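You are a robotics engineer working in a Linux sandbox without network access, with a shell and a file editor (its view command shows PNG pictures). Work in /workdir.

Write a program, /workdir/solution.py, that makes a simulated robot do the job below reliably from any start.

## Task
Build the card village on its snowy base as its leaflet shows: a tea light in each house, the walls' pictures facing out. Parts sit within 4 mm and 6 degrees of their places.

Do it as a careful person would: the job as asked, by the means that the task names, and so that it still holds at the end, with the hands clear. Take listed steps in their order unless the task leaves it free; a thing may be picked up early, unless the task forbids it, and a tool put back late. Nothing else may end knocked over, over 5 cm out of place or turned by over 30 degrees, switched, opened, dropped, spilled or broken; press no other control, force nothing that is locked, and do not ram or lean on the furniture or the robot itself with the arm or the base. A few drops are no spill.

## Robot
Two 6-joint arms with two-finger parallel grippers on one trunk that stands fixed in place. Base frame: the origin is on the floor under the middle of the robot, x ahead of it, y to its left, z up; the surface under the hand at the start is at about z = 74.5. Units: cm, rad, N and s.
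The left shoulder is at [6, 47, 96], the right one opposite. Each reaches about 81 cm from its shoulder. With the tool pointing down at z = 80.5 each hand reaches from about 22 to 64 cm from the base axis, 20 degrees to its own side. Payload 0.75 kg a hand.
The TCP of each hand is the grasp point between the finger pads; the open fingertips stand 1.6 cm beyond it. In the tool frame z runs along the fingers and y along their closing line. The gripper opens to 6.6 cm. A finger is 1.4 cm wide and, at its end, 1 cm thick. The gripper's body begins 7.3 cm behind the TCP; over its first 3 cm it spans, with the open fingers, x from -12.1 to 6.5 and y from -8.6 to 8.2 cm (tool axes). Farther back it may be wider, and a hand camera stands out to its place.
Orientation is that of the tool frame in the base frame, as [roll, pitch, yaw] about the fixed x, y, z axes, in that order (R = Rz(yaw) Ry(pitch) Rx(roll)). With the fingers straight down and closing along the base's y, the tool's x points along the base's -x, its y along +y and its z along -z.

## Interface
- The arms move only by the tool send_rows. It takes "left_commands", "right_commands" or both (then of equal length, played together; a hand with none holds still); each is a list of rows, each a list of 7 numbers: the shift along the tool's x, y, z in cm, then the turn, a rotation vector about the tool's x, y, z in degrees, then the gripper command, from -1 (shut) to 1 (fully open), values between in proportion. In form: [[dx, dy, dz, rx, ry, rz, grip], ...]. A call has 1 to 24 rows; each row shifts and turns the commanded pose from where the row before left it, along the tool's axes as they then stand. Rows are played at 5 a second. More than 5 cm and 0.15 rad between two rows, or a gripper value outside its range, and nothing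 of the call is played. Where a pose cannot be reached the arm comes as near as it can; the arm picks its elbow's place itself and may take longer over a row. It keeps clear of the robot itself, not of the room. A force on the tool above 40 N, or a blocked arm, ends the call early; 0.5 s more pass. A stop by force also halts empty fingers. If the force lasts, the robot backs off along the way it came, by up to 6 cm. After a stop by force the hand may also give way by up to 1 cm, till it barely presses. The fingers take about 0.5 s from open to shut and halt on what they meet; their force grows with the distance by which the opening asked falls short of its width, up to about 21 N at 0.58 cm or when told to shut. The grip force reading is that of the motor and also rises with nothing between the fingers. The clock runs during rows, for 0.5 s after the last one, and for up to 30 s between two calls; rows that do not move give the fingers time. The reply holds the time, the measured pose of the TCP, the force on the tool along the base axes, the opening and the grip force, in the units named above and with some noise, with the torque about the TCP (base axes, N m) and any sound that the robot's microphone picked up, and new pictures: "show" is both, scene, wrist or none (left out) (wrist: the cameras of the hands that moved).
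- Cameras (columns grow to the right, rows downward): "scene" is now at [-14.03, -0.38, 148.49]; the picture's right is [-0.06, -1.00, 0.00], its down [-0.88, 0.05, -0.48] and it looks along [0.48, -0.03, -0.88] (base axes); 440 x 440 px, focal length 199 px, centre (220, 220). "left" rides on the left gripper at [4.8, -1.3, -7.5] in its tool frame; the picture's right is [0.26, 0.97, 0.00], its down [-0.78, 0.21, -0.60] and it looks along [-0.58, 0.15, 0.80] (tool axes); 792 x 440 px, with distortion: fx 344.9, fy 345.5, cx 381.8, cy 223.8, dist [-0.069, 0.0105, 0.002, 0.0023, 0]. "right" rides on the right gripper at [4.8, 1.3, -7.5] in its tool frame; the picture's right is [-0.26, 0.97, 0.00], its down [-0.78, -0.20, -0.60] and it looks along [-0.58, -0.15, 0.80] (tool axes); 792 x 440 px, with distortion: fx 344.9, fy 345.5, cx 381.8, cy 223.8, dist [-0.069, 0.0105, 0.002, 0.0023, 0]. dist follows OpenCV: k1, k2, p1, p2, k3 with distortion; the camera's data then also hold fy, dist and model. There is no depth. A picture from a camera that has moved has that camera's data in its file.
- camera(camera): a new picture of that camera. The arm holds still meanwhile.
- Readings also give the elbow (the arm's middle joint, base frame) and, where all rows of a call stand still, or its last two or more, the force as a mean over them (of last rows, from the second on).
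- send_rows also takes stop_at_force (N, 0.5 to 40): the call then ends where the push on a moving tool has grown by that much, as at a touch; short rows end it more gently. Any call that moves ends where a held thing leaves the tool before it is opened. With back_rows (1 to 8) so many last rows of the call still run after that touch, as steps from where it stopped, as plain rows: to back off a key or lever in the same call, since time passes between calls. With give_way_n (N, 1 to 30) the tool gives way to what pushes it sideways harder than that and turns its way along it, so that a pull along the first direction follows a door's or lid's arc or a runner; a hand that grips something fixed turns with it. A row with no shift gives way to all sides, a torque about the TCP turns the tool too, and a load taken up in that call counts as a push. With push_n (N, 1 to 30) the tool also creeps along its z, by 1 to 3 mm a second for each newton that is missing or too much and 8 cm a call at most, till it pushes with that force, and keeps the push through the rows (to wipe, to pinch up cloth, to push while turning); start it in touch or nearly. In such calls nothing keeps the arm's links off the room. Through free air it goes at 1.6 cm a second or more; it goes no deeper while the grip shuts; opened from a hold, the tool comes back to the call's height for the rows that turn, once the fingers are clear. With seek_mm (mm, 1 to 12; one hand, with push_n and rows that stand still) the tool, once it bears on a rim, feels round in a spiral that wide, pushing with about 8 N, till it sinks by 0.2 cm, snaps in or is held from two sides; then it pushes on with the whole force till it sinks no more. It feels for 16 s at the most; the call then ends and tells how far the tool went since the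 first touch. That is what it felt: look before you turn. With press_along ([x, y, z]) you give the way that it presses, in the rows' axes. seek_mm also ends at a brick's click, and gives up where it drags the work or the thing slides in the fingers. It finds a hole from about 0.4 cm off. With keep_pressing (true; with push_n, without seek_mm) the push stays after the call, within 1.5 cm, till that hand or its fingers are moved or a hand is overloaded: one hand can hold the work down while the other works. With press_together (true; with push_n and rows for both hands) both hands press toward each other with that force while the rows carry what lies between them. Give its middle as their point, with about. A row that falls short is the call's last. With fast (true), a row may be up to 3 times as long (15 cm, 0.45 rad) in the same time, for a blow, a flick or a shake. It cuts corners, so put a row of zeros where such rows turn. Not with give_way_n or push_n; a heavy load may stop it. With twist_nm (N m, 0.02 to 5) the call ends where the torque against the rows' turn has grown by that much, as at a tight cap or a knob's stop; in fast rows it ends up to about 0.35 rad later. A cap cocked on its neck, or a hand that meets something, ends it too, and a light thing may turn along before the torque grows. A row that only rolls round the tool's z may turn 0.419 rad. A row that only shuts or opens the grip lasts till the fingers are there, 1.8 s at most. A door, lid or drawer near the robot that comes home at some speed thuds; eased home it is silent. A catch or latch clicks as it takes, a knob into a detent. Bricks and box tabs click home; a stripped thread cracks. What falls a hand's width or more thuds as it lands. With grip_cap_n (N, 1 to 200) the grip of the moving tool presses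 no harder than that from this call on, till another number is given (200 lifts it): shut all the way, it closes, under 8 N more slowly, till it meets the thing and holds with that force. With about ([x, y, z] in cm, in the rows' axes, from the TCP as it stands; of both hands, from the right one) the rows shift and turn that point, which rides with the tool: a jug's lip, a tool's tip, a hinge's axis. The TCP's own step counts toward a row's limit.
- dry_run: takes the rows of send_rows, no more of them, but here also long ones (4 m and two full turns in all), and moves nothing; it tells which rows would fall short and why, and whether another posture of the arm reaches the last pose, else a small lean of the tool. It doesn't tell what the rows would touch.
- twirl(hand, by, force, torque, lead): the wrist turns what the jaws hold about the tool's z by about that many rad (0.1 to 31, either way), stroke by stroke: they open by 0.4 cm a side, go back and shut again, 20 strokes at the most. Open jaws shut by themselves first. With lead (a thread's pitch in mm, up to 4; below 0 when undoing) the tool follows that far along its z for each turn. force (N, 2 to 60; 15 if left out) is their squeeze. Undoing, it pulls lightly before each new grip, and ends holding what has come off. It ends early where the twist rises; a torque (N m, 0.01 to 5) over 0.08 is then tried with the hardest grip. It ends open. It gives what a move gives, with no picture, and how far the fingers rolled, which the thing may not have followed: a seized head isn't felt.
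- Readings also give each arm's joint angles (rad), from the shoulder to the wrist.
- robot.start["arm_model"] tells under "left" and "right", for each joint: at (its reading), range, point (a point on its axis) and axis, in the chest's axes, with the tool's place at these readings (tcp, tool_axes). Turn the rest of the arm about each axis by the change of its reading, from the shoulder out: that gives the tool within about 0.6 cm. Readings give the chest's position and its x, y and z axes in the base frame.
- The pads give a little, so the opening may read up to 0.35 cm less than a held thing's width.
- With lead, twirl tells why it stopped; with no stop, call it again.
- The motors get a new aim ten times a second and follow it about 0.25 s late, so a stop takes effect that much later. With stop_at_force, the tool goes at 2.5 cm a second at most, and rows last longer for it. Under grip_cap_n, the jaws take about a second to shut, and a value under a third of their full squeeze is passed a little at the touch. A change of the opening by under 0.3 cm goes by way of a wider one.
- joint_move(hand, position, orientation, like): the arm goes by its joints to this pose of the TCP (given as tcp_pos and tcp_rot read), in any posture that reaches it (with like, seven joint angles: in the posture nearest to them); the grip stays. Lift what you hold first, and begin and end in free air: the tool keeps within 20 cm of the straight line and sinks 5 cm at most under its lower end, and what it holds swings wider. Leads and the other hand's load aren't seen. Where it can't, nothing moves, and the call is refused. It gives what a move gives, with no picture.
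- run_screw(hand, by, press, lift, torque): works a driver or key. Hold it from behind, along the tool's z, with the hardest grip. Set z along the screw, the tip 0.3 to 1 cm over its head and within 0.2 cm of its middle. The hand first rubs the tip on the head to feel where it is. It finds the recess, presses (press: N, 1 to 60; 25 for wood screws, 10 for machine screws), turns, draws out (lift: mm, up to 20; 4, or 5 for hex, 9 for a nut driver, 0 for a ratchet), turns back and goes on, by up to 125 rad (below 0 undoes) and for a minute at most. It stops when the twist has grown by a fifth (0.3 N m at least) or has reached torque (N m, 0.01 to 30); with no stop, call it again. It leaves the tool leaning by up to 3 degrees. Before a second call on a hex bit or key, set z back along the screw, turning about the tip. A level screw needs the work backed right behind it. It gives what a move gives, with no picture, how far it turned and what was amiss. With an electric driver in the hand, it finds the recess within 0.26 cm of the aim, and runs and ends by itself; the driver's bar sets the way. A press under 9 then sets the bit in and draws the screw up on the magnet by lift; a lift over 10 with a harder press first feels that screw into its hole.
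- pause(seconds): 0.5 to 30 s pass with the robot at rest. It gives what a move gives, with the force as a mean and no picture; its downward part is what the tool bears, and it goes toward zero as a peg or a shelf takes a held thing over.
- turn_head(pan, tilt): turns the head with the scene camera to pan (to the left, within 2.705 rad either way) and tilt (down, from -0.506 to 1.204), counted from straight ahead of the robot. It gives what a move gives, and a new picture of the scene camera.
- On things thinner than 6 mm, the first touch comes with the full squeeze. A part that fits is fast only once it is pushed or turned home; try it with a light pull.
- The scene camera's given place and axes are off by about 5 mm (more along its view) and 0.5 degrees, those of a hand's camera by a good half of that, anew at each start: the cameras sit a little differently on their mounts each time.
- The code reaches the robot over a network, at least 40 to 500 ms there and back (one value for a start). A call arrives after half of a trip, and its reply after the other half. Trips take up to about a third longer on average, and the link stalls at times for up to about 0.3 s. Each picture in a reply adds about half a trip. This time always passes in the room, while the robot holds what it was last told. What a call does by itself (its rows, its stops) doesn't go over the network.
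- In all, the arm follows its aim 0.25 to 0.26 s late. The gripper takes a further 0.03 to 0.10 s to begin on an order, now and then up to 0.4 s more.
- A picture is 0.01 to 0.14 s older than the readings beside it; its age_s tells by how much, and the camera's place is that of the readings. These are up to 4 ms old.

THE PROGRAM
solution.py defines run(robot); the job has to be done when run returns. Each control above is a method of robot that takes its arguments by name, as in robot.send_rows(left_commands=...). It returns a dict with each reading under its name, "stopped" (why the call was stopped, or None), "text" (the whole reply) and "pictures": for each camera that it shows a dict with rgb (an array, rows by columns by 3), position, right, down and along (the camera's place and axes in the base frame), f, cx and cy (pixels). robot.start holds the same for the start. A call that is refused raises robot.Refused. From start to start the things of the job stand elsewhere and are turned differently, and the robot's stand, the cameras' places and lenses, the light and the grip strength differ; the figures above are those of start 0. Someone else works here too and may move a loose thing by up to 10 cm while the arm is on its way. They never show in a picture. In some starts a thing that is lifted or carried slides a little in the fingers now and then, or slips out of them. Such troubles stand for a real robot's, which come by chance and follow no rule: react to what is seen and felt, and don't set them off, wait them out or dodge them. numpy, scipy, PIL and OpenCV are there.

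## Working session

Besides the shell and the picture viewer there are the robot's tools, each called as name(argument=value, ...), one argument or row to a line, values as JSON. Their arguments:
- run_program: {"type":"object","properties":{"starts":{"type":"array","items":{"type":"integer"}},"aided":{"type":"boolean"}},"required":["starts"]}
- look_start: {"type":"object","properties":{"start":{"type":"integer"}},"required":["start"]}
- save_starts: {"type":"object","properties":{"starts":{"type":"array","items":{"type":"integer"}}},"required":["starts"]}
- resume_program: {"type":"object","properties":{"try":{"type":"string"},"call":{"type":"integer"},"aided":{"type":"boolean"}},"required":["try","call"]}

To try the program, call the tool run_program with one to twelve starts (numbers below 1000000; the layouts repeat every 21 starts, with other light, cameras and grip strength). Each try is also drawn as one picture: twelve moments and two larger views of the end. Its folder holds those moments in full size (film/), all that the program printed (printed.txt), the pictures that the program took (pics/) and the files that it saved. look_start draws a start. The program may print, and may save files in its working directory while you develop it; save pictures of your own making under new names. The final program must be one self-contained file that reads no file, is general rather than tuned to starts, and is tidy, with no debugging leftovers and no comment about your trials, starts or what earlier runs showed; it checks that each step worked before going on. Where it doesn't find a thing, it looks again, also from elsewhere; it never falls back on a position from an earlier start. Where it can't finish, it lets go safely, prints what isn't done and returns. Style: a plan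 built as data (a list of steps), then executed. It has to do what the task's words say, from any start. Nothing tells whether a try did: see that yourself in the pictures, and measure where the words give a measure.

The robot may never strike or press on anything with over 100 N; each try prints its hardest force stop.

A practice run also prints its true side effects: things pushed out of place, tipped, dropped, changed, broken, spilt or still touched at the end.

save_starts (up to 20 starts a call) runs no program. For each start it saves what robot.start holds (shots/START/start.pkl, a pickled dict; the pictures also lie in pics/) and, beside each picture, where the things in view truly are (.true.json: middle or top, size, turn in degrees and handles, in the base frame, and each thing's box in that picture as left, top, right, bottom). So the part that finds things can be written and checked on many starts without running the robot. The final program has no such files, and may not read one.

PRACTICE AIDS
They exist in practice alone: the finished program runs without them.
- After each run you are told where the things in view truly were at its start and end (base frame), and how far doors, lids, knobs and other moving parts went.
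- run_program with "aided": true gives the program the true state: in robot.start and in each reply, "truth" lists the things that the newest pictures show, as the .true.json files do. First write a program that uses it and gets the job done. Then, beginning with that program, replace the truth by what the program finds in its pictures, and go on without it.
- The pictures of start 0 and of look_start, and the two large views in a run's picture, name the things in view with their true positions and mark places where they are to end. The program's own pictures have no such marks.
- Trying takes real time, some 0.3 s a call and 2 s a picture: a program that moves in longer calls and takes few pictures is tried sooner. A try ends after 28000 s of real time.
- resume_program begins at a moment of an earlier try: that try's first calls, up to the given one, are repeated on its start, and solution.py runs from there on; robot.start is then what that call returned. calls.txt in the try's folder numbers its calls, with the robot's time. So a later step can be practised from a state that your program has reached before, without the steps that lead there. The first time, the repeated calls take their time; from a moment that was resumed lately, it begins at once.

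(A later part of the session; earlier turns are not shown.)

```bash
cd /workdir; cat src/f_bench.py
```

```text
# ---------------------------------------------------------------- the bench: seeing and moving among the things

LEDGE = 18.8, 84.0      # front edge and top of the robot's own platform
ROBOT = np.vstack([box(LEDGE[:1], range(-60, 61), LEDGE[1:])]
                  + [shoulder(side) + box(range(-9, 10, 3), range(-9, 10, 3), range(-12, 7, 3)) for side in SIGN])
TABLETOP = box(range(27, 77, 3), range(-51, 52, 3), [TABLE + 1])
LOW, HIGH = TABLE + 5, TABLE + 13       # floors for travel: above the small things, wherever they are, and above all


def headroom(points, floor):
    """How far points stay from a floor and from the robot's platform."""
    return min(points[:, 2].min() - floor, (points[:, ::2] - LEDGE).max(1).min())


def strides(a, b):
    """Postures on the straight way from one to another, so close that no part of the arm moves far between them."""
    return np.linspace(a, b, int(abs(b - a) @ (50, 50, 45, 15, 25, 10) / 2.5) + 2)[1:]


class Bench:
    """Keeps track of the things on the table and moves the hands among them."""

    def __init__(self, robot):
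        self.robot = robot
        self.arms = [Arm(robot, side) for side in SIGN]
        self.lenses = dict(robot.start["pictures"])
        self.balance = dict.fromkeys(self.lenses, np.ones(3))
        self.dice = np.random.default_rng(0)
        self.base = self.rack = None
        self.parts, self.clutter, self.floor = [], np.zeros((0, 3)), HIGH
        self.views, self.latest = [], []        # the pictures of the last search, and of the last look
        self.doubted, self.trusted = [], []     # things that may have moved, and things just found where they were

    def other(self, arm):
        return self.arms[1 - self.arms.index(arm)]

    def holder(self, part):
        return next((arm for arm in self.arms if arm.held is part), None)

    @property
    def things(self):
        return [thing for thing in (self.base, self.rack) if thing] + self.parts

    @property
    def grounded(self):
        """The things that stand on the table itself."""
        return [self.base, self.rack] + [part for part in self.parts if part.place and not part.place.board]

    def riders(self, thing):
        """A thing and all that stands on it."""
        return [thing] + [part for part in self.parts if part.place and part.place.board is thing]

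    @property
    def slotted(self):
        """The cards that stand in the slots of the base."""
        return [part for part in self.riders(self.base)[1:] if part.place.slot]

    # ---- room to move

    def obstacles(self, *ignored):
        ignored += tuple(arm.held for arm in self.arms)
        return np.vstack([ROBOT, self.clutter] + [apply(b.pose, b.shape.dots) for b in self.things if b not in ignored])

    def gauge(self, arm, ghosts=()):
        """A function that tells how much room an arm and its load have in a posture: all round, and above the floor."""
        other = self.other(arm)
        points = self.obstacles()
        neighbour = np.vstack([apply(b.pose, b.shape.dots) for b in (other.hand, other.forearm, other.held, *ghosts) if b])

        def room(q):
            frames = arm.frames(q)
            moving = [(arm.hand.shape, frames[-1]), (arm.forearm.shape, frames[3])]
            if arm.held:
                moving.append((arm.held.shape, frames[-1] @ arm.hold))
            corners = np.vstack([apply(pose, shape.corners) for shape, pose in moving])
            gaps = [min(shape.gap(pose, points), shape.gap(pose, neighbour) - 1.5) for shape, pose in moving]
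            return np.array([min(*gaps, headroom(corners, TABLE)), corners[:, 2].min() - self.floor])
        return room

    def roomy(self, arm, pose, least):
        """The opening, from the least one up, that keeps the fingers farthest from everything on their way to a pose."""
        clouds = [self.clutter] + [apply(thing.pose, thing.shape.dots) for thing in self.things]

        def risk(opening):
            hand = hand_shape(arm.side, opening)
            return sum(np.exp(-3 * hand.gap(pose @ shift(z=-back), cloud)) for cloud in clouds for back in (0, 2.5))
        return min(np.minimum(least + 0.4 * np.arange(6), OPEN).round(1), key=risk)

    def detour(self, arm, q, size):
        """A posture near another, mostly above it and toward the shoulder; None if the one drawn is out of reach."""
        pose = arm.tool(q)
        home = unit((shoulder(arm.side) - pose[:3, 3]) * (1, 1, 0))
        move = size * (self.dice.uniform(0.2, 1) * Z + self.dice.uniform(-0.1, 0.7) * home + self.dice.normal(0, 0.15, 3))
        via = arm.posture(shift(*move) @ pose, 0.2)
        return via if via is not None and abs(via - q).max() < 2 else None

    def clear_way(self, arm, goal):
        """The postures between which an arm can go straight, to get to a goal. Ways are grown from both ends till they meet."""
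        room = self.gauge(arm)
        ends = [(arm.tool(q), room(q)) for q in (arm.q, goal)]

        def clear(a, b, care):
            for q in np.roll(strides(a, b)[::-1], 3, axis=0):
                wanted = [gaps - 0.3 + care ** 2 * np.dot(apart(arm.tool(q), end), (1, 0.1)) * np.array([0.2, 0.5])
                          for end, gaps in ends]
                if (room(q) < np.min(wanted, axis=0, initial=2.2 * care)).any():
                    return False
            return True
        if clear(arm.q, goal, 1):
            return [arm.q, goal]
        trees = [[arm.q]], [[goal]]
        for attempt in range(300):
            own, others, care = trees[attempt % 2], trees[1 - attempt % 2], 1 - attempt / 600
            way = own[self.dice.integers(len(own)) * (attempt % 6 > 3)]
            via = self.detour(arm, way[-1], self.dice.uniform(5, min(8 + attempt / 3, 20)))
            if via is not None and clear(way[-1], via, care):
                own.append(way + [via])
                for other in others[:1] + others[1:][-3:]:
                    if clear(via, other[-1], care):
                        return (own[-1] + other[::-1])[::-1 if attempt % 2 else 1]
        raise NoWay(f"no clear way for the {arm.side} hand")

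    def travel(self, arm, goal):
        """Takes an arm to a posture, starting and stopping gently."""
        arm.trim = np.eye(4)
        arm.refresh()
        way = self.clear_way(arm, goal)
        stops = np.vstack([arm.q] + list(map(strides, way, way[1:])))
        times = (1 - np.cos(np.linspace(0, np.pi, int(len(stops) * 0.7) + 4)[1:])) / 2 * (len(stops) - 1)
        arm.follow(np.transpose([np.interp(times, range(len(stops)), column) for column in stops.T]))

    def visit_one(self, arm, postures):
        """Takes an arm to the first of some viewing postures that it can get to."""
        for q in postures[:3]:
            with contextlib.suppress(NoWay):
                return self.travel(arm, q)
        raise NoWay(f"the {arm.side} hand has no place to look from")

    def park(self, arm):
        goal = arm.posture(shift(27, 33 * SIGN[arm.side], 104) @ turn(Z, -25 * SIGN[arm.side]) @ DOWN)
        if abs(goal - arm.q).max() > 0.15:
            self.travel(arm, goal)
        if not arm.held and arm.grip < OPEN:
            arm.jaws(OPEN)

    # ---- seeing

    def imagine(self, arm, q):
        """The view that an arm's camera has in a posture."""
        hand = Body(arm.hand.name, arm.tool(q), arm.hand.shape)
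        others = [Body(b.name, b.pose, b.shape) for b in (self.other(arm).hand, self.other(arm).forearm)]
        return View(self.lenses[arm.side], hand, arm.mounting, self.balance[arm.side], [hand] + others)

    def shoot(self, *arms):
        """New pictures from hands that stand still."""
        reply = self.robot.send_rows(show="wrist", **{arm.side + "_commands": [arm.row(np.zeros(6))] for arm in arms})
        self.lenses.update(reply["pictures"])
        for arm in self.arms:
            arm.read(reply)
        return [self.imagine(arm, arm.q) for arm in arms]

    def viewpoints(self, arm, target, distances, elevations, count, ghosts=()):
        """Postures, well clear of everything, from which an arm's camera looks at a point."""
        draws = self.dice.uniform(*np.transpose([(0, 360), elevations, (0, 360), distances]), (4000, 4))
        cameras = np.tile(shift(*target), (len(draws), 1, 1))
        cameras[:, :3, :3] = Rotation.from_euler("ZYZ", draws[:, :3] + (0, 90, 0), degrees=True).as_matrix()
        cameras[:, :3, 3] -= cameras[:, :3, 2] * draws[:, 3:]
        q, ease = arm.postures(cameras @ turn(X, -16) @ inverse(arm.mounting))
        room = self.gauge(arm, ghosts)
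        easy = q[(ease > 0.45) & (abs(q[:, 3]) < 1.7) & (abs(q[:, 5]) < 2.6)][:8 * count]
        return list(itertools.islice((posture for posture in easy if (room(posture) > (2.4, 0)).all()), count))

    def rebalance(self, view, name, points, colour):
        """Sets a camera's colour balance by points that mostly have a known colour."""
        points = points[view.sees(points, self.parts)]
        if len(points) >= 5:
            seen = np.percentile(view.colours(view.pixels(points)[None])[0], 60, axis=0)
            view.balance = self.balance[name] = view.balance * colour / seen
            del view.image

    def whiten(self, view, name):
        spots = self.base.shape.patches
        self.rebalance(view, name, apply(self.base.pose, spots[(spots[:, 6:9] == WHITE).all(1), :3]), WHITE)

    def calibrate(self, arm, wanted=6):
        """Looks at the base from several sides, to learn where the arm truly is at its readings."""
        known = np.diag(Arm.DOUBT ** -2.0)
        arm.errors, arm.sightings = np.zeros(15), []
        for _ in range(2 * wanted):
            if len(arm.sightings) >= wanted:
                return
            first = not arm.sightings
            places = self.viewpoints(arm, self.base.pose[:3, 3] + (2, 3 * SIGN[arm.side], 0),
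                                     (30, 36) if first else (22, 34), (55, 85) if first else (35, 85), 40)
            gains = []
            for q in places:
                J = np.c_[jacobian(arm.side, q), np.r_[arm.tool(q)[:3, :3].T, np.zeros((3, 3))], adjoint(arm.mounting)]
                gains.append(J.T @ (J / spread(0.06, 0.12)[:, None] ** 2))
            best = int(np.argmax([np.linalg.slogdet(known + gain)[1] for gain in gains]))
            self.travel(arm, places[best])
            view, = self.shoot(arm)
            guess = view.body.pose
            if first:
                self.rebalance(view, arm.side, TABLETOP, WOOD)
            across, down = slide(view, self.things, self.parts, 64 if len(arm.sightings) < 2 else 24) / view.focal
            view.body.pose = view.pose @ spin([down, -across, 0]) @ inverse(view.mounting)
            ties = [Tie(view.body, guess, (1.5, 6))] + [self.tie(thing, 0.5) for thing in self.things if thing is not self.base]
            sets, _ = fit([view], self.things, self.things, ties, (16, 10, 6, 4, 2.5, 1.5))
            good, total = support(sets, self.base)
            self.note("calibrate", arm.side, good, total, apart(guess, view.body.pose), sets=sets)
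            if good > max(150, 0.5 * total):
                self.whiten(view, arm.side)
                known = known + gains[best]
                self.views.append(view)
                arm.sightings.append((arm.q, view.pose))
                misfit = arm.calibrate()
                self.note("misfit", misfit)
                if misfit > 0.5:
                    break
        raise Trouble(f"the {arm.side} camera does not find the base where it was")

    def tie(self, thing, doubt):
        """What is known of where a thing stands before a picture is taken."""
        place = getattr(thing, "place", None)
        if place and place.board:
            return Tie(thing, place.offset @ turn(X, thing.lean), (0.08, 0.03, 0.05, 1.5, 0.3, 0.3), place.board)
        level = TABLE if place else TABLE + BOARD
        return Tie(thing, shift(*thing.pose[:2, 3], level) @ turn(Z, yaw(thing.pose)),
                   (doubt, doubt, 0.02, 0.05, 0.05, doubt * (12 if place else 3)))

    def note(self, *words, sets=None):
        pass

    def doubt(self, sets):
        """Marks the things that the pictures should show, but don't."""
        for thing in self.grounded:
            good, total = support(sets, *self.riders(thing))
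            if good < 0.2 * total - 6 and thing not in self.trusted and (thing is not self.rack or self.riders(thing)[1:]):
                self.note("doubted", thing.name, good, total)
                self.doubted.append(thing)

    def sight_lean(self, card):
        """A card rests in its slot upright or leaning either way; notes which, if the last pictures tell clearly."""
        trials, pose = [], card.pose
        for lean in (-LEAN, 0, LEAN):
            card.pose = card.place.pose @ turn(X, lean)
            sets, _ = fit(self.latest, [card], self.things, [Tie(card, card.pose, (0.08, 0.04, 0.03, 0.6, 0.2, 0.3))], (3, 1.5))
            evidence = sum(edges.weight @ (abs(edges.errors()[0]) < 1) for edges in sets)
            trials.append((evidence, between(card.place.pose, card.pose)[3] / DEG, card.pose))
        best, lean, seen = max(trials, key=lambda trial: trial[0])
        if best > 10 + 1.8 * max((evidence for evidence, other, _ in trials if abs(other - lean) > 2), default=0):
            card.lean, card.sure, pose = lean, True, seen
        card.pose = pose

    def look(self, *arms):
        """Takes pictures and corrects the hands, their loads and the things by them."""
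        self.rack.shape = rack_shape(tuple((*place.offset[:2, 3], kind) for kind, _, place in rack_places(self.rack)
                                           if all(apart(place.pose, part.pose)[0] > 2 for part in self.parts)))
        views = self.latest = self.shoot(*arms)
        hands = {arm: view.body for arm, view in zip(arms, views)}
        ties = [Tie(hand, hand.pose, (0.12, 0.2)) for hand in hands.values()]
        things = [thing for thing in self.things if not any(thing in self.riders(other) for other in self.doubted)]
        for thing in things:
            arm = self.holder(thing)
            if arm:
                ties.append(Tie(thing, arm.hold if arm in hands else thing.pose, (0.3, 0.1, 0.3, 1.5, 3, 1.5), hands.get(arm)))
            else:
                ties.append(self.tie(thing, 0.15))
        sets, _ = fit(views, things, things, ties, (8, 5, 3, 1.5))
        for arm, hand in hands.items():
            arm.trim = hand.pose @ inverse(arm.hand.pose) @ arm.trim
        for arm in self.arms:
            if arm.held:
                arm.hold = inverse(arm.tool(arm.q)) @ arm.held.pose
            arm.refresh()
        for part in self.grounded[2:]:
            part.place = on_table(part.pose)
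        self.doubt(sets)
        for card in self.slotted:
            if card in things:
                self.sight_lean(card)
        self.note("leans", *(f"{card.name.replace(' ', '-')}:{card.lean:.1f}{'' if card.sure else '?'}" for card in self.slotted))
        return sets

    def watch(self, arm, part, poses, ghosts=()):
        """Takes an arm to where its camera sees a part well at each of some poses, past the ghosts of the other hand."""
        places, middle = [], apply(poses[-1], part.shape.corners.mean(0) * 0.6)
        for distances in ((17, 26), (24, 34), (32, 44), (42, 60)):
            if len(places) < 25:
                places += self.viewpoints(arm, middle, distances, (15, 65), 35, ghosts)
        edges = part.shape.edges[::3]
        points, normals = np.vstack([apply(pose, edges[:, :3]) for pose in poses]), edges[:, 6:9] @ poses[-1][:3, :3].T
        contrast = np.where(likeness(edges[:, 9:12], np.array(KRAFT)) > 0.3, 0.35, 1)
        marks = np.vstack([apply(b.pose, b.shape.edges[::16, :3]) for b in self.things if b is not part])
        marks = marks[np.linalg.norm(marks - middle, axis=1) < 16]
        blockers = [b for b in self.parts + list(ghosts[:1]) if b is not part]

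        def worth(q):
            view = self.imagine(arm, q)
            view.arms = view.arms[:1 if ghosts else 3]
            seen, known = (view.sees(p, blockers, 15) for p in (points, marks))
            rays = (view.pose[:3, 3] - points).reshape(len(poses), -1, 3)
            slant = np.sin(2 * np.arccos(np.clip((unit(rays) * normals).sum(-1), 0, 1)))
            shown = (seen.reshape(slant.shape) * slant * contrast / np.linalg.norm(rays, axis=-1)).sum(1)
            return np.sqrt(shown).sum() ** 2 * min(known.sum() + 5, 30) / (1 + 0.05 * abs(q - arm.q).sum())
        self.visit_one(arm, sorted(places, key=worth, reverse=True))
```

```bash
cd /workdir; cat src/g_route.py src/h_survey.py
```

```text
# ---------------------------------------------------------------- grips, places and routes

Grip = collections.namedtuple("Grip", "pose width price")       # the tool in a part's frame
Visit = collections.namedtuple("Visit", "price place")          # how a hand serves a place
Leg = collections.namedtuple("Leg", "arm grip pick put")
Move = collections.namedtuple("Move", "job part price")
SPARE = 1.3         # how much wider than a part the fingers open
HOVER = 0.45        # how far above the mouth of its place a part is lined up
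BACK = 5.0          # how far a hand stands back before it takes a part


@functools.lru_cache(None)
def grips(kind, colour):
    """The ways to hold a part, with the tool tilted about the line that the fingers close along."""
    found, eaves = [], EAVES.get(colour, 0)
    for tilt in range(-70, 71, 5):
        sine, tool = np.sin(tilt * DEG), turn(Y, -tilt)
        if kind == "light":
            choices = [(shift(0.5 * sine, 0, 0.6 + 0.7 * abs(sine)) @ tool @ shift(z=1.6), 3.8, 0),
                       (shift(0.4 * sine, 0, 1.95 + 0.7 * abs(sine)) @ tool @ shift(z=1.6), 0.9, 1.2)]
        elif kind == "roof":
            choices = [(turn(Z, side) @ shift(0.4 * sine, 0, tips + 0.3 * abs(sine)) @ tool @ shift(z=1.6), 1.7, 0)
                       for side, tips in ((0, 4.45), (90, 4.2))]
        else:
            spots = {"window": [(x, eaves - 0.4) for x in (-1.6, -0.8, 0, 1.5)], "short": [(0, 4.6)], "tall": [(0, 7.9)]}
            choices = [(shift(-np.sign(tilt) * x, 0, z) @ tool @ shift(z=back) @ turn(Z, flip), CARD, 0.1 * abs(x) + 0.5 * back)
                       for x, z in spots.get(kind, [(0, eaves + 1.5), (1.5, eaves + 0.6)])
                       for back in (0, 0.7) for flip in ((0, 180) if colour else (0,))]
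        found += [Grip(pose @ DOWN, width, price + (tilt / 70) ** 2) for pose, width, price in choices]
    return found


class Part(Body):
    """A piece of the village. Unless a hand holds it, it stands at a place; once that is the right one, it has a job."""

    def __init__(self, kind, colour, place):
        super().__init__(f"{colour} {kind}" if colour else kind, place.pose, part_shape(kind, colour))
        self.kind, self.colour, self.place, self.job = kind, colour, place, None
        self.lean, self.sure = 0.0, False       # how it leans in a slot of the base, and whether that was seen since the last touch

    @property
    def turns(self):
        """The turns about its upright that leave it looking the same."""
        return range(0, 360, 15 if self.kind == "light" else 360 if self.colour else 180)


class Place:
    """Where a part can stand, on a board or on the table; the height of its mouth, and of the stops on the way down to that."""

    def __init__(self, board, offset, slot=None, mouth=TAB, stops=(2.6,)):
        self.board, self.offset, self.slot, self.mouth, self.stops = board, offset, slot, mouth, stops

    @property
    def pose(self):
        return self.board.pose @ self.offset if self.board else self.offset

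    def above(self, height):
        return self.pose @ shift(z=height)

    def moved(self, change):
        return Place(self.board, self.offset @ change, self.slot, self.mouth, self.stops)


def on_table(pose):
    return Place(None, shift(*pose[:2, 3], TABLE) @ turn(Z, yaw(pose)), mouth=0.3)


def rack_places(rack):
    """What stands in the rack at first, and where."""
    for y, (first, names) in RACK_ROWS.items():
        for index, name in enumerate(names.split(", ")):
            colour, _, kind = name.rpartition(" ")
            yield kind, colour or None, Place(rack, shift(first + RACK_PITCH * index, y, -TAB * (kind == "tall")), kind)


class Job:
    """One place of the leaflet that is to be filled."""

    def __init__(self, base, task, lean, needs):
        self.task, (self.kind, self.house), self.place = task, task[:2], village_place(base, *task)
        self.lean, self.needs = lean, needs

    def takes(self, part):
        return part.kind == self.kind and part.colour in (None, self.house) and not part.job


def village_place(base, kind, house, side=0):
    """Where the leaflet puts a part."""
    plot, lawn, eaves = shift(*PLOTS[house]), shift(*LAWNS[house]), EAVES[house]
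    if kind == "light":
        return Place(base, plot, mouth=0.4)
    if kind == "roof":
        return Place(base, plot @ shift(z=eaves - 0.49), mouth=0, stops=(4.5, 1.5))
    if kind == "short":
        return Place(base, lawn, kind)
    if kind == "tall":
        return Place(base, lawn @ turn(Z, 90), mouth=3.0, stops=(7.6, 6.5, 5.0))
    stops = (eaves + 2.6, eaves + 1.2, 3.2) if kind == "window" else (2.6,)
    return Place(base, plot @ turn(Z, side) @ shift(y=-WALL_OFFSET), kind, TAB, stops)


class Router(Bench):
    """Works out with which hand and grip each part gets from where it is to where it belongs."""

    def __init__(self, robot):
        super().__init__(robot)
        self.mishaps = []       # hand poses at which something has gone wrong
        self.rack_home = None

    def wariness(self, arm, pose):
        return sum(np.exp(-np.dot(apart(pose, bad), (0.3, 0.04)) ** 2) for culprit, bad in self.mishaps if culprit is arm)

    def visits(self, part, place, choices, points, only=None, onward=np.eye(4)):
        """The best visit to a place for each arm and grip that can make one, and can also follow a move onward from there."""
        poses, best = np.array([grip.pose for grip in choices]), {}
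        points = points[np.linalg.norm(points - place.pose[:3, 3] - 12 * Z, axis=1) < 30]
        for arm, spot in itertools.product(self.arms, [place.moved(turn(Z, angle)) for angle in part.turns]):
            tools = np.array([spot.pose @ poses, spot.pose @ poses @ shift(z=-BACK)]
                             + [spot.above(stop) @ poses for stop in spot.stops] + [onward @ spot.pose @ poses])
            q, ease = arm.postures(tools)
            ease, jump = ease.min(0), np.ptp(np.nan_to_num(q), axis=0).max(-1)
            for index in np.flatnonzero((ease > 0.26) & (jump < 1.6)):
                key, grip = (arm, index), choices[index]
                price = 4 * max(0.6 - ease[index], 0) ** 2 + self.wariness(arm, tools[0, index])
                if (only is not None and key not in only) or (key in best and best[key].price <= price):
                    continue
                gap = 9
                for stop, tool in enumerate(tools[:-1, index]):
                    hand = hand_shape(arm.side, grip.width + SPARE * (stop < 2))
                    gap = min(gap, hand.gap(tool, points), headroom(apply(tool, hand.corners), TABLE - 0.6))
                    if gap < 0.3:
                        break
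                else:
                    price += 1.5 * max(1.3 - gap, 0) ** 2
                    if key not in best or price < best[key].price:
                        best[key] = Visit(price, spot)
        return best

    def vacant(self, place, part):
        """Whether no other part stands at a place, except for the half that a fir is to cross."""
        return all(other is part or apart(place.pose, other.pose)[0] > 1 or (other.job and not place.slot) for other in self.parts)

    def stations(self, part, points):
        """Free places where a part can be set down, to be taken up anew."""
        if part.kind in ("light", "roof"):
            spots = [on_table(self.base.pose @ shift(x, y) @ turn(Z, slant))
                     for x in (-30, -22, -10, 0, 10, 22, 30) for y in (-12, -5, 2, 12)
                     for slant in ((0, 45) if part.kind == "roof" else (0,))]
            return [spot for spot in spots if spot.pose[0, 3] > LEDGE[0] + 10 and part.shape.gap(spot.pose, points) > 0.9]
        slots = [place for _, _, place in rack_places(self.rack)]
        slots += [village_place(self.base, kind, house, side) for house in PLOTS for kind, side in WALL_SIDES + (("short", 0),)]
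        others = self.obstacles(part, self.base, self.rack)
        return [slot.moved(turn(Z, flip)) for slot in slots for flip in ((0, 180) if part.colour else (0,))
                if 0 <= TAB_WIDTH[slot.slot] - TAB_WIDTH[part.kind] < 1.3
                and part.shape.gap(slot.pose, others) > (-0.02 if slot.slot == part.kind else 0.35)
                and self.vacant(slot, part)]

    def routes(self, part, goal):
        """The price and the legs of the cheapest route with one leg, then with up to two, then three."""
        points, choices = self.obstacles(part), grips(part.kind, part.colour)

        def leg(picks, puts):
            prices = {key: 1 + choices[key[1]].price + picks[key].price + puts[key].price for key in picks if key in puts}
            if not prices:
                return np.inf, []
            key = min(prices, key=prices.get)
            return prices[key], [Leg(key[0], choices[key[1]], picks[key], puts[key])]

        def cheapest(*routes):
            return min(((sum(price for price, _ in legs), [leg for _, one in legs for leg in one]) for legs in routes),
                       key=lambda route: route[0])

        if part.place:
            first = self.visits(part, part.place, choices, points)
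        else:
            arm = self.holder(part)
            first = {(arm, len(choices)): Visit(0, None)}
            choices = choices + [Grip(inverse(arm.hold), round(arm.opening, 1), 0)]
        last = self.visits(part, goal, choices, points)
        stations = self.stations(part, points) if first and last else []
        best = leg(first, last)
        yield best
        stops = [self.visits(part, station, choices, points, {*first, *last}) for station in stations]
        starts, ends = [leg(first, stop) for stop in stops], [leg(stop, last) for stop in stops]
        best = cheapest([best], *zip(starts, ends))
        yield best
        stops = [self.visits(part, station, choices, points) for station in stations]
        yield cheapest([best], *((starts[i], leg(stops[i], stops[j]), ends[j])
                                 for i, j in itertools.permutations(range(len(stops)), 2) if starts[i][1] and ends[j][1]))

    def route(self, part, goal):
        """The price and the legs of a good route; the price is infinite if there is none."""
        for count, (price, legs) in enumerate(self.routes(part, goal)):
            if price < count + 2.3:
                break
        return price, legs

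    @contextlib.contextmanager
    def supposing(self):
        """Lets things be moved in thought, and puts them back."""
        before = [(thing, vars(thing).copy()) for thing in self.things + self.arms]
        try:
            yield
        finally:
            for thing, state in before:
                vars(thing).update(state)

    def stand(self, thing, pose):
        """Takes a thing, with all that is on it, to stand on the table at a pose."""
        for part in self.riders(thing)[1:]:
            part.pose = pose @ inverse(thing.pose) @ part.pose
        thing.pose = pose
        if isinstance(thing, Part):
            thing.place = on_table(pose)

    def schedule(self, jobs, patience):
        """An order for the jobs of one step in which each part has a route: a list of moves, or None."""
        if not jobs:
            return []
        parts = [arm.held for arm in self.arms if arm.held] or self.parts
        prices = {(job, part): self.route(part, job.place)[0] for job in jobs for part in parts
                  if job.takes(part) and self.vacant(job.place, part)}

        def with_twin(choice):
            rest = [min(price, 12) for (job, part), price in prices.items()
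                    if job.takes(choice[1]) and job is not choice[0] and part is not choice[1]]
            return prices[choice] + 0.9 * sum(rest)
        for job, part in sorted((choice for choice in prices if prices[choice] < np.inf), key=with_twin):
            with self.supposing():
                part.place, part.pose, part.job = job.place, job.place.pose, job
                for arm in self.arms:
                    arm.held = None
                moves = self.schedule([other for other in jobs if other is not job], patience)
            if moves is not None:
                return [Move(job, part, prices[job, part])] + moves
            if next(patience, None) is None:
                break
        return None

    def hardship(self, steps):
        """How hard the parts of these steps are to take up, with most weight on the first step."""
        total, gone = 0, []
        for jobs in steps:
            parts = [part for part in self.parts if any(job.takes(part) for job in jobs)]
            for part in parts:
                choices = grips(part.kind, part.colour)
                visits = self.visits(part, part.place, choices, self.obstacles(part, *gone))
                total += (1 if gone else 3) * min([3] + [visit.price + 0.2 * choices[index].price for (_, index), visit in visits.items()])
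            gone += parts
        return total

    def in_the_way(self, pose):
        """The loose parts that the rack would meet at a pose."""
        return [part for part in self.grounded[2:] if self.rack.shape.gap(pose, apply(part.pose, part.shape.dots)) < 0.7]

    def handier_rack(self, steps):
        """Where the rack, hardly moved from its first place, makes the parts easier to take up; None if nowhere."""
        points = self.obstacles(*self.riders(self.rack), *self.grounded[2:])
        least = min(0.7, self.rack.shape.gap(self.rack.pose, points))
        best, goal = self.hardship(steps) - 0.7, None
        for x, y, angle in itertools.product((0, -1.2, -2.4, -3.6), (-3, -1.5, 0, 1.5, 3), (-10, -5, -2.5, 0, 2.5, 5, 10)):
            pose = shift(x, y) @ self.rack_home @ turn(Z, angle)
            if np.hypot(x, y) < 3.95 and self.rack.shape.gap(pose, points) >= least:
                effort = np.dot(apart(self.rack.pose, pose), (0.08, 0.03)) + 2 * len(self.in_the_way(pose))
                with self.supposing():
                    self.stand(self.rack, pose)
                    best, goal = min((best, goal), (self.hardship(steps) + effort, pose), key=lambda choice: choice[0])
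        return goal


# ---------------------------------------------------------------- finding the things

LOOSE = ("light", "light", "roof", "roof")
SEARCH = {"base": (1.5, range(0, 360, 8), 0.2), "rack": (1.5, range(0, 360, 5), 0.09),      # pitch, turns, least merit
          "roof": (1.5, range(0, 180, 15), 0.3), "light": (1.0, [0], 0.3)}


class Surveyor(Router):
    """Finds the things on the table, and finds them again when they have moved."""

    def overlook(self, pan):
        """A new view from the head."""
        picture = self.robot.turn_head(pan=pan, tilt=1.0)["pictures"]["scene"]
        pose = shift(*picture["position"])
        pose[:3, :3] = Rotation.from_matrix(np.transpose([picture[axis] for axis in ("right", "down", "along")])).as_matrix()
        arms = [Body(b.name, b.pose, b.shape) for arm in self.arms for b in (arm.hand, arm.forearm)]
        return View(picture, Body("head", pose), np.eye(4), self.balance["scene"], arms)

    def find(self, thing, views, spots, unturned=False):
        """Searches pictures for a thing that stands on the table among some spots; tells whether it was found."""
        riders, (pitch, yaws, least) = self.riders(thing), SEARCH[thing.name]
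        if unturned:
            pitch, yaws = 0.7, yaw(thing.pose) + np.arange(-6, 7, 2)
        others = [other for other in self.things if other not in riders]
        grid = box(*(np.arange(low - 2, high + 2, pitch) for low, high in zip(spots.min(0)[:2], spots.max(0)[:2])),
                   [TABLE if isinstance(thing, Part) else TABLE + BOARD])
        for other in others:
            grid = grid[~other.covers(grid, 0.5)]
        poses = steps(np.array([[*spot, 0, 0, angle * DEG] for spot in grid for angle in yaws]))
        finds = [(0, thing.pose)]
        for rating, pose in hunt(views, riders, poses, spread(pitch, pitch, 0, 0, 0, np.ptp(yaws[:2])), others):
            self.stand(thing, pose)
            sets, _ = fit(views, riders, riders + others, [self.tie(body, 1) for body in riders], (6, 4, 2.5, 1.5))
            good, total = support(sets, *riders)
            self.note("candidate", thing.name, rating, good, total, between(np.eye(4), thing.pose)[[0, 1, 5]] / (1, 1, DEG))
            if good > 30 and rating * good / total > least:
                finds.append((rating * good * good / total, thing.pose))
        self.stand(thing, max(finds, key=lambda find: find[0])[1])
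        return len(finds) > 1

    def scan(self, arm, spots):
        """Adds a view from where an arm's camera sees most of those spots that have been seen least."""
        def seen(view):
            return view.sees(spots, self.parts, 10) * np.minimum(35 / np.linalg.norm(spots - view.pose[:3, 3], axis=1), 1) ** 2
        need = 0.25 ** sum(map(seen, self.views), np.zeros(len(spots)))
        odds = need * np.exp(-np.linalg.norm(spots - shoulder(arm.side), axis=1) / 20)
        places = [q for target in self.dice.choice(spots, 5, p=odds / odds.sum())
                  for q in self.viewpoints(arm, target, (24, 44), (45, 90), 10)]
        self.visit_one(arm, sorted(places, key=lambda q: -need @ seen(self.imagine(arm, q))))
        self.look(arm)
        self.views += self.latest

    def find_boards(self):
        """Finds the base and the rack from the head; returns the view that shows them."""
        for pan in (0.0, 0.4, -0.4):
            self.base, self.rack, self.parts = Body("base", np.eye(4), base_shape()), None, []
            view = self.overlook(pan)
            self.rebalance(view, "scene", TABLETOP, WOOD)
            if self.find(self.base, [view], TABLETOP):
                self.whiten(view, "scene")
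                self.rack = Body("rack", np.eye(4), rack_shape())
                self.parts = [Part(*card) for card in rack_places(self.rack)]
                if self.find(self.rack, [view], TABLETOP):
                    return view
        raise Trouble("the base and the rack are not in sight")

    def survey(self):
        """Finds everything, calibrates both arms and maps what else stands about."""
        for arm in self.arms:
            self.park(arm)
        relief, missing = Relief(), list(LOOSE)
        self.views, self.doubted = [self.find_boards()], []
        spots = TABLETOP[self.rack.covers(TABLETOP, 28) & (abs(TABLETOP[:, 1] - self.rack.pose[1, 3]) < 42)]

        def chart(views):
            for view in views:
                relief.carve(view, self.parts)
            self.clutter = relief.surface(self.things)
        chart(self.views)
        for arm in self.arms:
            self.calibrate(arm)
            chart(self.views)
            for _ in range(3):
                self.scan(arm, spots)
                chart(self.latest)
            self.park(arm)
        for arm in self.arms * 3:
            for kind in missing[:]:
                part = Part(kind, None, on_table(np.eye(4)))
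                if self.find(part, self.views, spots):
                    self.parts.append(part)
                    missing.remove(kind)
            if not missing:
                self.rack_home, self.floor = self.rack.pose, LOW
                return chart([])
            self.scan(arm, spots)
            chart(self.latest)
            self.park(arm)
        raise Trouble(f"a {missing[0]} is not to be found")

    def track(self):
        """Finds again whatever may have been moved."""
        while self.doubted:
            thing, self.views, self.floor = self.doubted[0], [], HIGH
            before, spots = thing.pose, TABLETOP[np.linalg.norm(TABLETOP - thing.pose[:3, 3], axis=1) < 14]
            marks = np.array([body.pose[:3, 3] for body in self.riders(thing) if len(body.shape.patches)])
            sights = TABLETOP[(np.linalg.norm(TABLETOP[:, None] - marks, axis=-1) < 12).any(1)]
            near, far = sorted(self.arms, key=lambda arm: np.linalg.norm(shoulder(arm.side) - marks.mean(0)))
            for arm in (near, near, far, near, far):
                with contextlib.suppress(NoWay):
                    self.park(self.other(arm))
                    self.scan(arm, sights)
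                    if self.find(thing, self.views, spots, unturned=True) or self.find(thing, self.views, spots):
                        break
            else:
                raise Trouble(f"the {thing.name} is not to be found")
            self.note("found", thing.name, between(before, thing.pose) / spread(1, 1))
            self.doubted.remove(thing)
            self.trusted.append(thing)
        self.floor = LOW

    def resight(self, part, sets, pivot, sizes):
        """If pictures confirm little of a part, tries other poses about a pivot; tells whether one fits clearly better."""
        good, total = support(sets, part)
        before = best = part.pose
        if good < 0.5 * total:
            bar = 1.3 * good + 8
            for move in steps(self.dice.normal(0, 1, (30, 6)) * spread(*sizes) * np.linspace(0, 1.3, 30)[:, None]):
                part.pose = pivot @ move @ inverse(pivot) @ before
                trial, _ = fit(self.latest, [part], self.things, [Tie(part, part.pose, (0.2, 2))], (12, 6, 3, 1.5))
                found, shown = support(trial, part)
                if found > max(bar, 0.5 * shown):
                    bar, best = found, part.pose
            self.note("resight", part.name, good, total, bar, between(before, best) / spread(1, 1))
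        part.pose = best
        return best is not before
```

```bash
cd /workdir; cat src/i_build.py
```

```text
# ---------------------------------------------------------------- taking and placing parts

AIM = {"light": (0.07, 0.07, 0.35, 1.5, 1.5, 6), "roof": (0.15, 0.12, 0.22, 1.5, 1.5, 1.5), "tall": (0.12, 0.12, 0.35, 1.2, 1.2, 2)}
AIM_CARD = (0.15, 0.08, 0.35, 1.2, 1.2, 1.2)


def sighted(sets, *bodies):
    good, total = support(sets, *bodies)
    return good >= max(12, 0.25 * total)


def belied(sets, *bodies):
    good, total = support(sets, *bodies)
    return good < 0.25 * total - 4


class Builder(Surveyor):
    """Takes parts up, sets them down and checks each step in its pictures."""

    def go(self, arm, pose):
        arm.trim = np.eye(4)
        q = arm.posture(pose, 0.15)
        if q is None:
            raise NoWay(f"the {arm.side} hand does not reach there")
        self.travel(arm, q)

    @contextlib.contextmanager
    def attempt(self, arm, pose):
        """Remembers the pose that a hand was making for, if that goes wrong."""
        try:
            yield
        except Trouble:
            if not self.doubted:
                self.mishaps.append((arm, pose))
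            raise

    def stir(self, pose):
        """Takes the cards near a pose to have been touched."""
        for card in self.slotted:
            card.sure &= np.linalg.norm((card.pose - pose)[:2, 3]) > 7.5

    def reach_round(self, part, arm, grip, place):
        """Brings the open fingers round a part."""
        self.park(self.other(arm))
        part.lean *= np.sign(place.pose[:3, 0] @ part.pose[:3, 0])
        part.place, part.pose = place, place.pose @ turn(X, part.lean)
        arm.jaws(self.roomy(arm, place.pose @ grip.pose, grip.width + SPARE))
        self.go(arm, place.pose @ grip.pose @ shift(z=-BACK))
        sets = self.look(arm)
        if not place.board and self.resight(part, sets, part.pose, (0.7, 0.7, 0, 0, 0, 8)):
            self.stand(part, part.pose)
            self.doubted = [thing for thing in self.doubted if thing is not part]
            sets = self.look(arm)
        self.note("before", part.name, support(sets, part), arm.grip, sets=sets)
        if not (sighted(sets, part) or place.board and sighted(sets, *self.riders(place.board))):
            self.doubted = list(dict.fromkeys([place.board or part] + self.doubted))
        if self.doubted:
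            raise Trouble(f"the {self.doubted[0].name} is not where it was")
        arm.line(part.place.pose @ grip.pose)

    def grasp(self, part, arm, grip, place):
        """Shuts a hand on a part."""
        self.reach_round(part, arm, grip, place)
        try:
            if arm.settle(part.place.pose @ grip.pose, np.eye(4), (0.2, 0.1, 0.25, 0.8, 2, 0.8)) > 3:
                raise Trouble(f"the fingers do not get round the {part.name}")
            arm.jaws(0)
            self.note("shut", arm.opening, between(part.place.pose @ grip.pose, arm.hand.pose) / spread(1, 1))
            if abs(arm.opening - grip.width + 0.07) > 0.12 + 0.15 * grip.width:
                raise Trouble(f"the fingers missed the {part.name}")
        except Trouble:
            self.let_go(arm, grip.width)
            raise

    def lift(self, arm, place):
        """Draws a held part up from its place, and shakes it loose where it jams."""
        for stop in place.stops[::-1]:
            for _ in range(4):
                arm.line(place.above(stop) @ inverse(arm.hold))
                self.note("lifted", between(place.above(stop), arm.held.pose) / spread(1, 1), arm.strain)
                if between(place.pose, arm.held.pose)[2] > stop - 1.1:
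                    break
                arm.wriggle()
            else:
                raise Trouble(f"the {arm.held.name} does not come free")
        self.stir(place.pose)

    def take(self, part, leg):
        arm = leg.arm
        with self.attempt(arm, leg.pick.place.pose @ leg.grip.pose):
            self.grasp(part, arm, leg.grip, leg.pick.place)
            place, part.place, part.job, part.lean = part.place, None, None, 0.0
            arm.held, arm.hold = part, inverse(leg.grip.pose)
            self.lift(arm, place)

    def pinch(self, card, arm, grip, lean):
        """Closes the fingers loosely round a card in its slot, such that it is left at a lean."""
        goal, wide = card.place.pose @ shift(y=-lean * DEG * grip[2, 3]) @ grip, arm.grip
        for _ in range(3):
            left = arm.settle(goal, np.eye(4), (0.4, 0.06, 0.4, 1.2, 3, 1.5))
            if left > 3:
                return
            arm.jaws(CARD + 0.2 + 0.045 * abs(lean))
            off = between(goal, arm.hand.pose)[1]
            self.note("pinched", card.name, lean, left, between(goal, arm.hand.pose) / spread(1, 1), arm.opening)
            arm.jaws(wide)
            card.lean, card.pose = lean, card.place.pose @ turn(X, lean)
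            if abs(off) < 0.13:
                return

    def open_up(self, arm, width):
        if arm.strain > 0.6:
            arm.relax()
        arm.jaws(self.roomy(arm, arm.hand.pose, width + SPARE))
        arm.held = None

    def back_off(self, arm):
        self.stir(arm.hand.pose)
        arm.line(arm.hand.pose @ shift(z=-BACK))

    def let_go(self, arm, width):
        self.open_up(arm, width)
        self.back_off(arm)

    def check_load(self, arm, eye, place):
        """Sees how a part lies in the fingers, and where its place is; tells whether the part was seen well."""
        part, sets = arm.held, self.look(arm, eye)
        if self.resight(part, sets, arm.hand.pose, (0.6, 0, 0.6, 0, 10, 0)):
            arm.hold = inverse(arm.hand.pose) @ part.pose
            sets = self.look(arm, eye)
        self.note("load", [support([s], part) for s in sets], arm.opening, sets=sets)
        if place.board in self.doubted:
            raise Trouble(f"the {place.board.name} is not where it was")
        if arm.opening < 0.1 or belied(sets, part):
            raise Trouble(f"the {part.name} is not seen in the fingers")
        return sighted(sets, part)

    def insert(self, arm, eye, place, aim):
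        """Lines a held part up with the mouth of its place and lowers it home, in several tries if need be."""
        part, bias, home = arm.held, np.zeros(2), max(0.3 if place.slot else 0.2, place.mouth - 1)

        def off():
            return between(place.pose, part.pose)[:3]
        for _ in range(8):
            left = arm.settle(place.pose @ shift(*bias, place.mouth + 0.1), arm.hold, aim, HOVER - 0.1)
            self.note("settled", left, between(place.pose, part.pose) / spread(1, 1))
            arm.sink(off()[2] - place.mouth + 0.35, upright=False)
            self.note("plunged", between(place.pose, part.pose) / spread(1, 1), arm.strain)
            if off()[2] < place.mouth - 0.15 or (abs(off()[:2]) < np.multiply(aim[:2], 2.2)).all():
                if off()[2] > 1.5:
                    arm.line(place.above(0.8) @ inverse(arm.hold))
                    self.note("slid", between(place.pose, part.pose) / spread(1, 1), arm.strain)
                arm.sink(np.clip(off()[2] + 0.1, 0.1, 1))
                self.note("sunk", between(place.pose, part.pose) / spread(1, 1), arm.strain)
                if off()[2] > home / 2 + 0.05:
                    arm.wriggle()
                    self.note("wriggled", between(place.pose, part.pose) / spread(1, 1), arm.strain)
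                self.check_load(arm, eye, place)
                self.note("in", between(place.pose, part.pose) / spread(1, 1))
                if off()[2] < home:
                    return
            bias = np.clip(bias - 0.2 * off()[:2], -0.15, 0.15)
            arm.line(place.above(place.mouth + HOVER + 0.2) @ inverse(arm.hold))
            self.check_load(arm, eye, place)
        raise Trouble(f"the {part.name} does not go in")

    def lower(self, arm, eye, place):
        """Takes a held part down to its place, or back up if that fails. A roof stops just short, so as not to drag the walls."""
        aim = AIM.get(arm.held.kind, AIM_CARD)
        try:
            for stop in place.stops[1:]:
                arm.line(place.above(stop) @ inverse(arm.hold))
                self.note("way", between(place.above(stop), arm.held.pose) / spread(1, 1), arm.strain)
                if arm.settle(place.above(stop), arm.hold, (0.12, 0.15, 0.4, 1.5, 1.5, 2)) > 4:
                    raise Trouble(f"the {arm.held.name} is held up on its way down")
            if len(place.stops) > 1:
                self.check_load(arm, eye, place)
            if place.mouth:
                arm.line(place.above(place.mouth + HOVER) @ inverse(arm.hold))
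                self.note("way", between(place.above(place.mouth + HOVER), arm.held.pose) / spread(1, 1), arm.strain)
                self.insert(arm, eye, place, aim)
            elif arm.settle(place.above(0.35), arm.hold, aim) > 2:
                raise Trouble(f"the {arm.held.name} does not come down on its place")
            self.note("down", between(place.pose, arm.held.pose) / spread(1, 1), arm.strain)
        except Trouble:
            for stop in place.stops[::-1]:
                if stop > between(place.pose, arm.held.pose)[2]:
                    arm.line(place.above(stop) @ inverse(arm.hold))
            self.stir(place.pose)
            raise

    def put(self, part, leg, lean=None):
        """Sets a held part down, and leaves it at a lean if one is given."""
        arm, eye, place = leg.arm, self.other(leg.arm), leg.put.place
        with self.attempt(arm, place.pose @ leg.grip.pose):
            poses = [place.above(height) for height in (place.stops[0], place.mouth + HOVER)]
            hands = [pose @ inverse(arm.hold) for pose in (*poses[::-1], place.pose)]
            self.park(eye)
            self.go(arm, hands[1])
            self.watch(eye, part, poses, [Body("", hand, arm.hand.shape) for hand in hands + [hands[2] @ shift(z=-BACK)]])
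            if not self.check_load(arm, eye, place):
                raise Trouble(f"the {part.name} is hard to see in the fingers")
            self.note("hover", between(poses[0], part.pose) / spread(1, 1), "hold", between(inverse(leg.grip.pose), arm.hold) / spread(1, 1))
            if np.greater(apart(leg.grip.pose, inverse(arm.hold)), (1, 6)).any():
                raise Trouble(f"the {part.name} has slid in the fingers")
            self.lower(arm, eye, place)
            self.open_up(arm, leg.grip.width)
            part.place, part.pose = place, place.pose
            if lean is not None:
                self.pinch(part, arm, inverse(arm.hold), lean)
            self.back_off(arm)
            self.check_placed(part, self.look(arm, eye))

    def check_placed(self, part, sets):
        """Makes sure that a part stands at its place; if not, notes where it does."""
        place, middle = part.place, shift(*part.shape.corners.mean(0))
        self.note("placed", support(sets, part), between(place.pose, part.pose) / spread(1, 1), sets=sets)
        if self.resight(part, sets, place.pose, (0.4, 0.3, 0.4, 6, 5, 5)) or sighted(sets, part):
            lean = np.clip(between(place.pose, part.pose)[3] / DEG, -LEAN, LEAN) if place.slot else 0
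            if place.board and np.greater(apart(place.pose @ turn(X, lean) @ middle, part.pose @ middle), (0.33, 4.5)).any():
                part.place, part.job, part.lean = place.moved(inverse(place.pose) @ part.pose), None, 0.0
                raise Trouble(f"the {part.name} sits askew")

    def carry(self, part, legs, lean=None):
        for leg in legs:
            self.note("LEG", part.name, leg.arm.side, between(DOWN, leg.grip.pose) / spread(1, 1))
            if part.place:
                self.take(part, leg)
            self.put(part, leg, lean if leg is legs[-1] else None)
            self.trusted = []

    def deliver(self, part, job):
        legs = self.route(part, job.place)[1]
        if not legs:
            raise NoWay(f"no hand can take the {part.name} to its place")
        self.carry(part, legs, job.lean)
        part.job = job
        self.note("DONE", job.house, job.kind)

    def set_aside(self, part, *ghosts):
        """Stands a part at the free place that is easiest to get to, clear of some ghosts."""
        points = np.vstack([self.obstacles(part)] + [apply(ghost.pose, ghost.shape.dots) for ghost in ghosts])
        routes = [next(self.routes(part, station)) for station in self.stations(part, points)]
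        legs = min(routes, key=lambda route: route[0], default=(np.inf, []))[1]
        if not legs:
            raise NoWay(f"there is no place for the {part.name}")
        self.carry(part, legs)

    def plumb(self, card, lean):
        """Leaves a card that stands in the base at another lean."""
        choices = [grip._replace(width=CARD + 0.16 * grip.pose[2, 3]) for grip in grips(card.kind, card.colour)]
        visits = self.visits(card, Place(self.base, card.place.offset, card.place.slot, stops=()), choices, self.obstacles(card))
        if not visits:
            raise NoWay(f"no hand can set the {card.name} straight")
        arm, index = min(visits, key=lambda key: visits[key].price + 0.5 * choices[key[1]].price - 0.3 * choices[key[1]].pose[2, 3])
        grip, place = choices[index], card.place.moved(inverse(card.place.offset) @ visits[arm, index].place.offset)
        self.note("PLUMB", card.name, arm.side, card.lean, lean, between(DOWN, grip.pose) / spread(1, 1))
        with self.attempt(arm, place.pose @ grip.pose):
            self.reach_round(card, arm, grip, place)
            self.pinch(card, arm, grip.pose, lean)
            self.back_off(arm)
            self.note("plumbed", sets=self.look(arm))

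    def tow(self, goal):
        """Draws the rack a little way over the table, by a low card that lies in line with the table's drag."""
        for part in self.in_the_way(goal):
            self.set_aside(part, Body("", shift(x=-1) @ goal, self.rack.shape))
        change, feet = goal @ inverse(self.rack.pose), apply(self.rack.pose, box(range(-24, 25, 4), (-4, 4), [0]))
        drag, offers = unit(apply(change, feet) - feet), []
        for card in self.riders(self.rack)[1:]:
            choices, twist = grips(card.kind, card.colour), abs(np.cross(feet - card.pose[:3, 3], drag)[:, 2].mean())
            for (arm, index), visit in self.visits(card, card.place, choices, self.obstacles(card), onward=change).items():
                grip = choices[index]
                price = visit.price + grip.price + 0.15 * twist + 0.1 * (grip.pose[2, 3] + 5 * (card.kind == "tall"))
                offers.append((price, card, arm, grip, visit.place))
        if not offers:
            raise NoWay("no hand can draw the rack")
        _, card, arm, grip, place = min(offers, key=lambda offer: offer[0])
        self.note("TOW", card.name, arm.side, between(self.rack.pose, goal) / spread(1, 1))
        with self.attempt(arm, place.pose @ grip.pose):
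            self.grasp(card, arm, grip, place)
            start = arm.hand.pose
            try:
                arm.line(goal @ inverse(self.rack.pose) @ start, 0.3)
                left = arm.settle(goal @ inverse(self.rack.pose) @ start, np.eye(4), (0.3, 0.3, 0.3, 2.5, 2.5, 1.5), effort=3)
                self.note("drawn", left, arm.strain)
            finally:
                moved = arm.hand.pose @ inverse(start) @ self.rack.pose
                pivot = apply(moved, place.offset[:3, 3])[:2]
                self.stand(self.rack, shift(*pivot, TABLE + BOARD) @ turn(Z, yaw(moved)) @ shift(*-place.offset[:2, 3]))
                self.doubted.append(self.rack)
                self.let_go(arm, CARD)
        self.track()
        self.note("towed", between(goal, self.rack.pose) / spread(1, 1))
```

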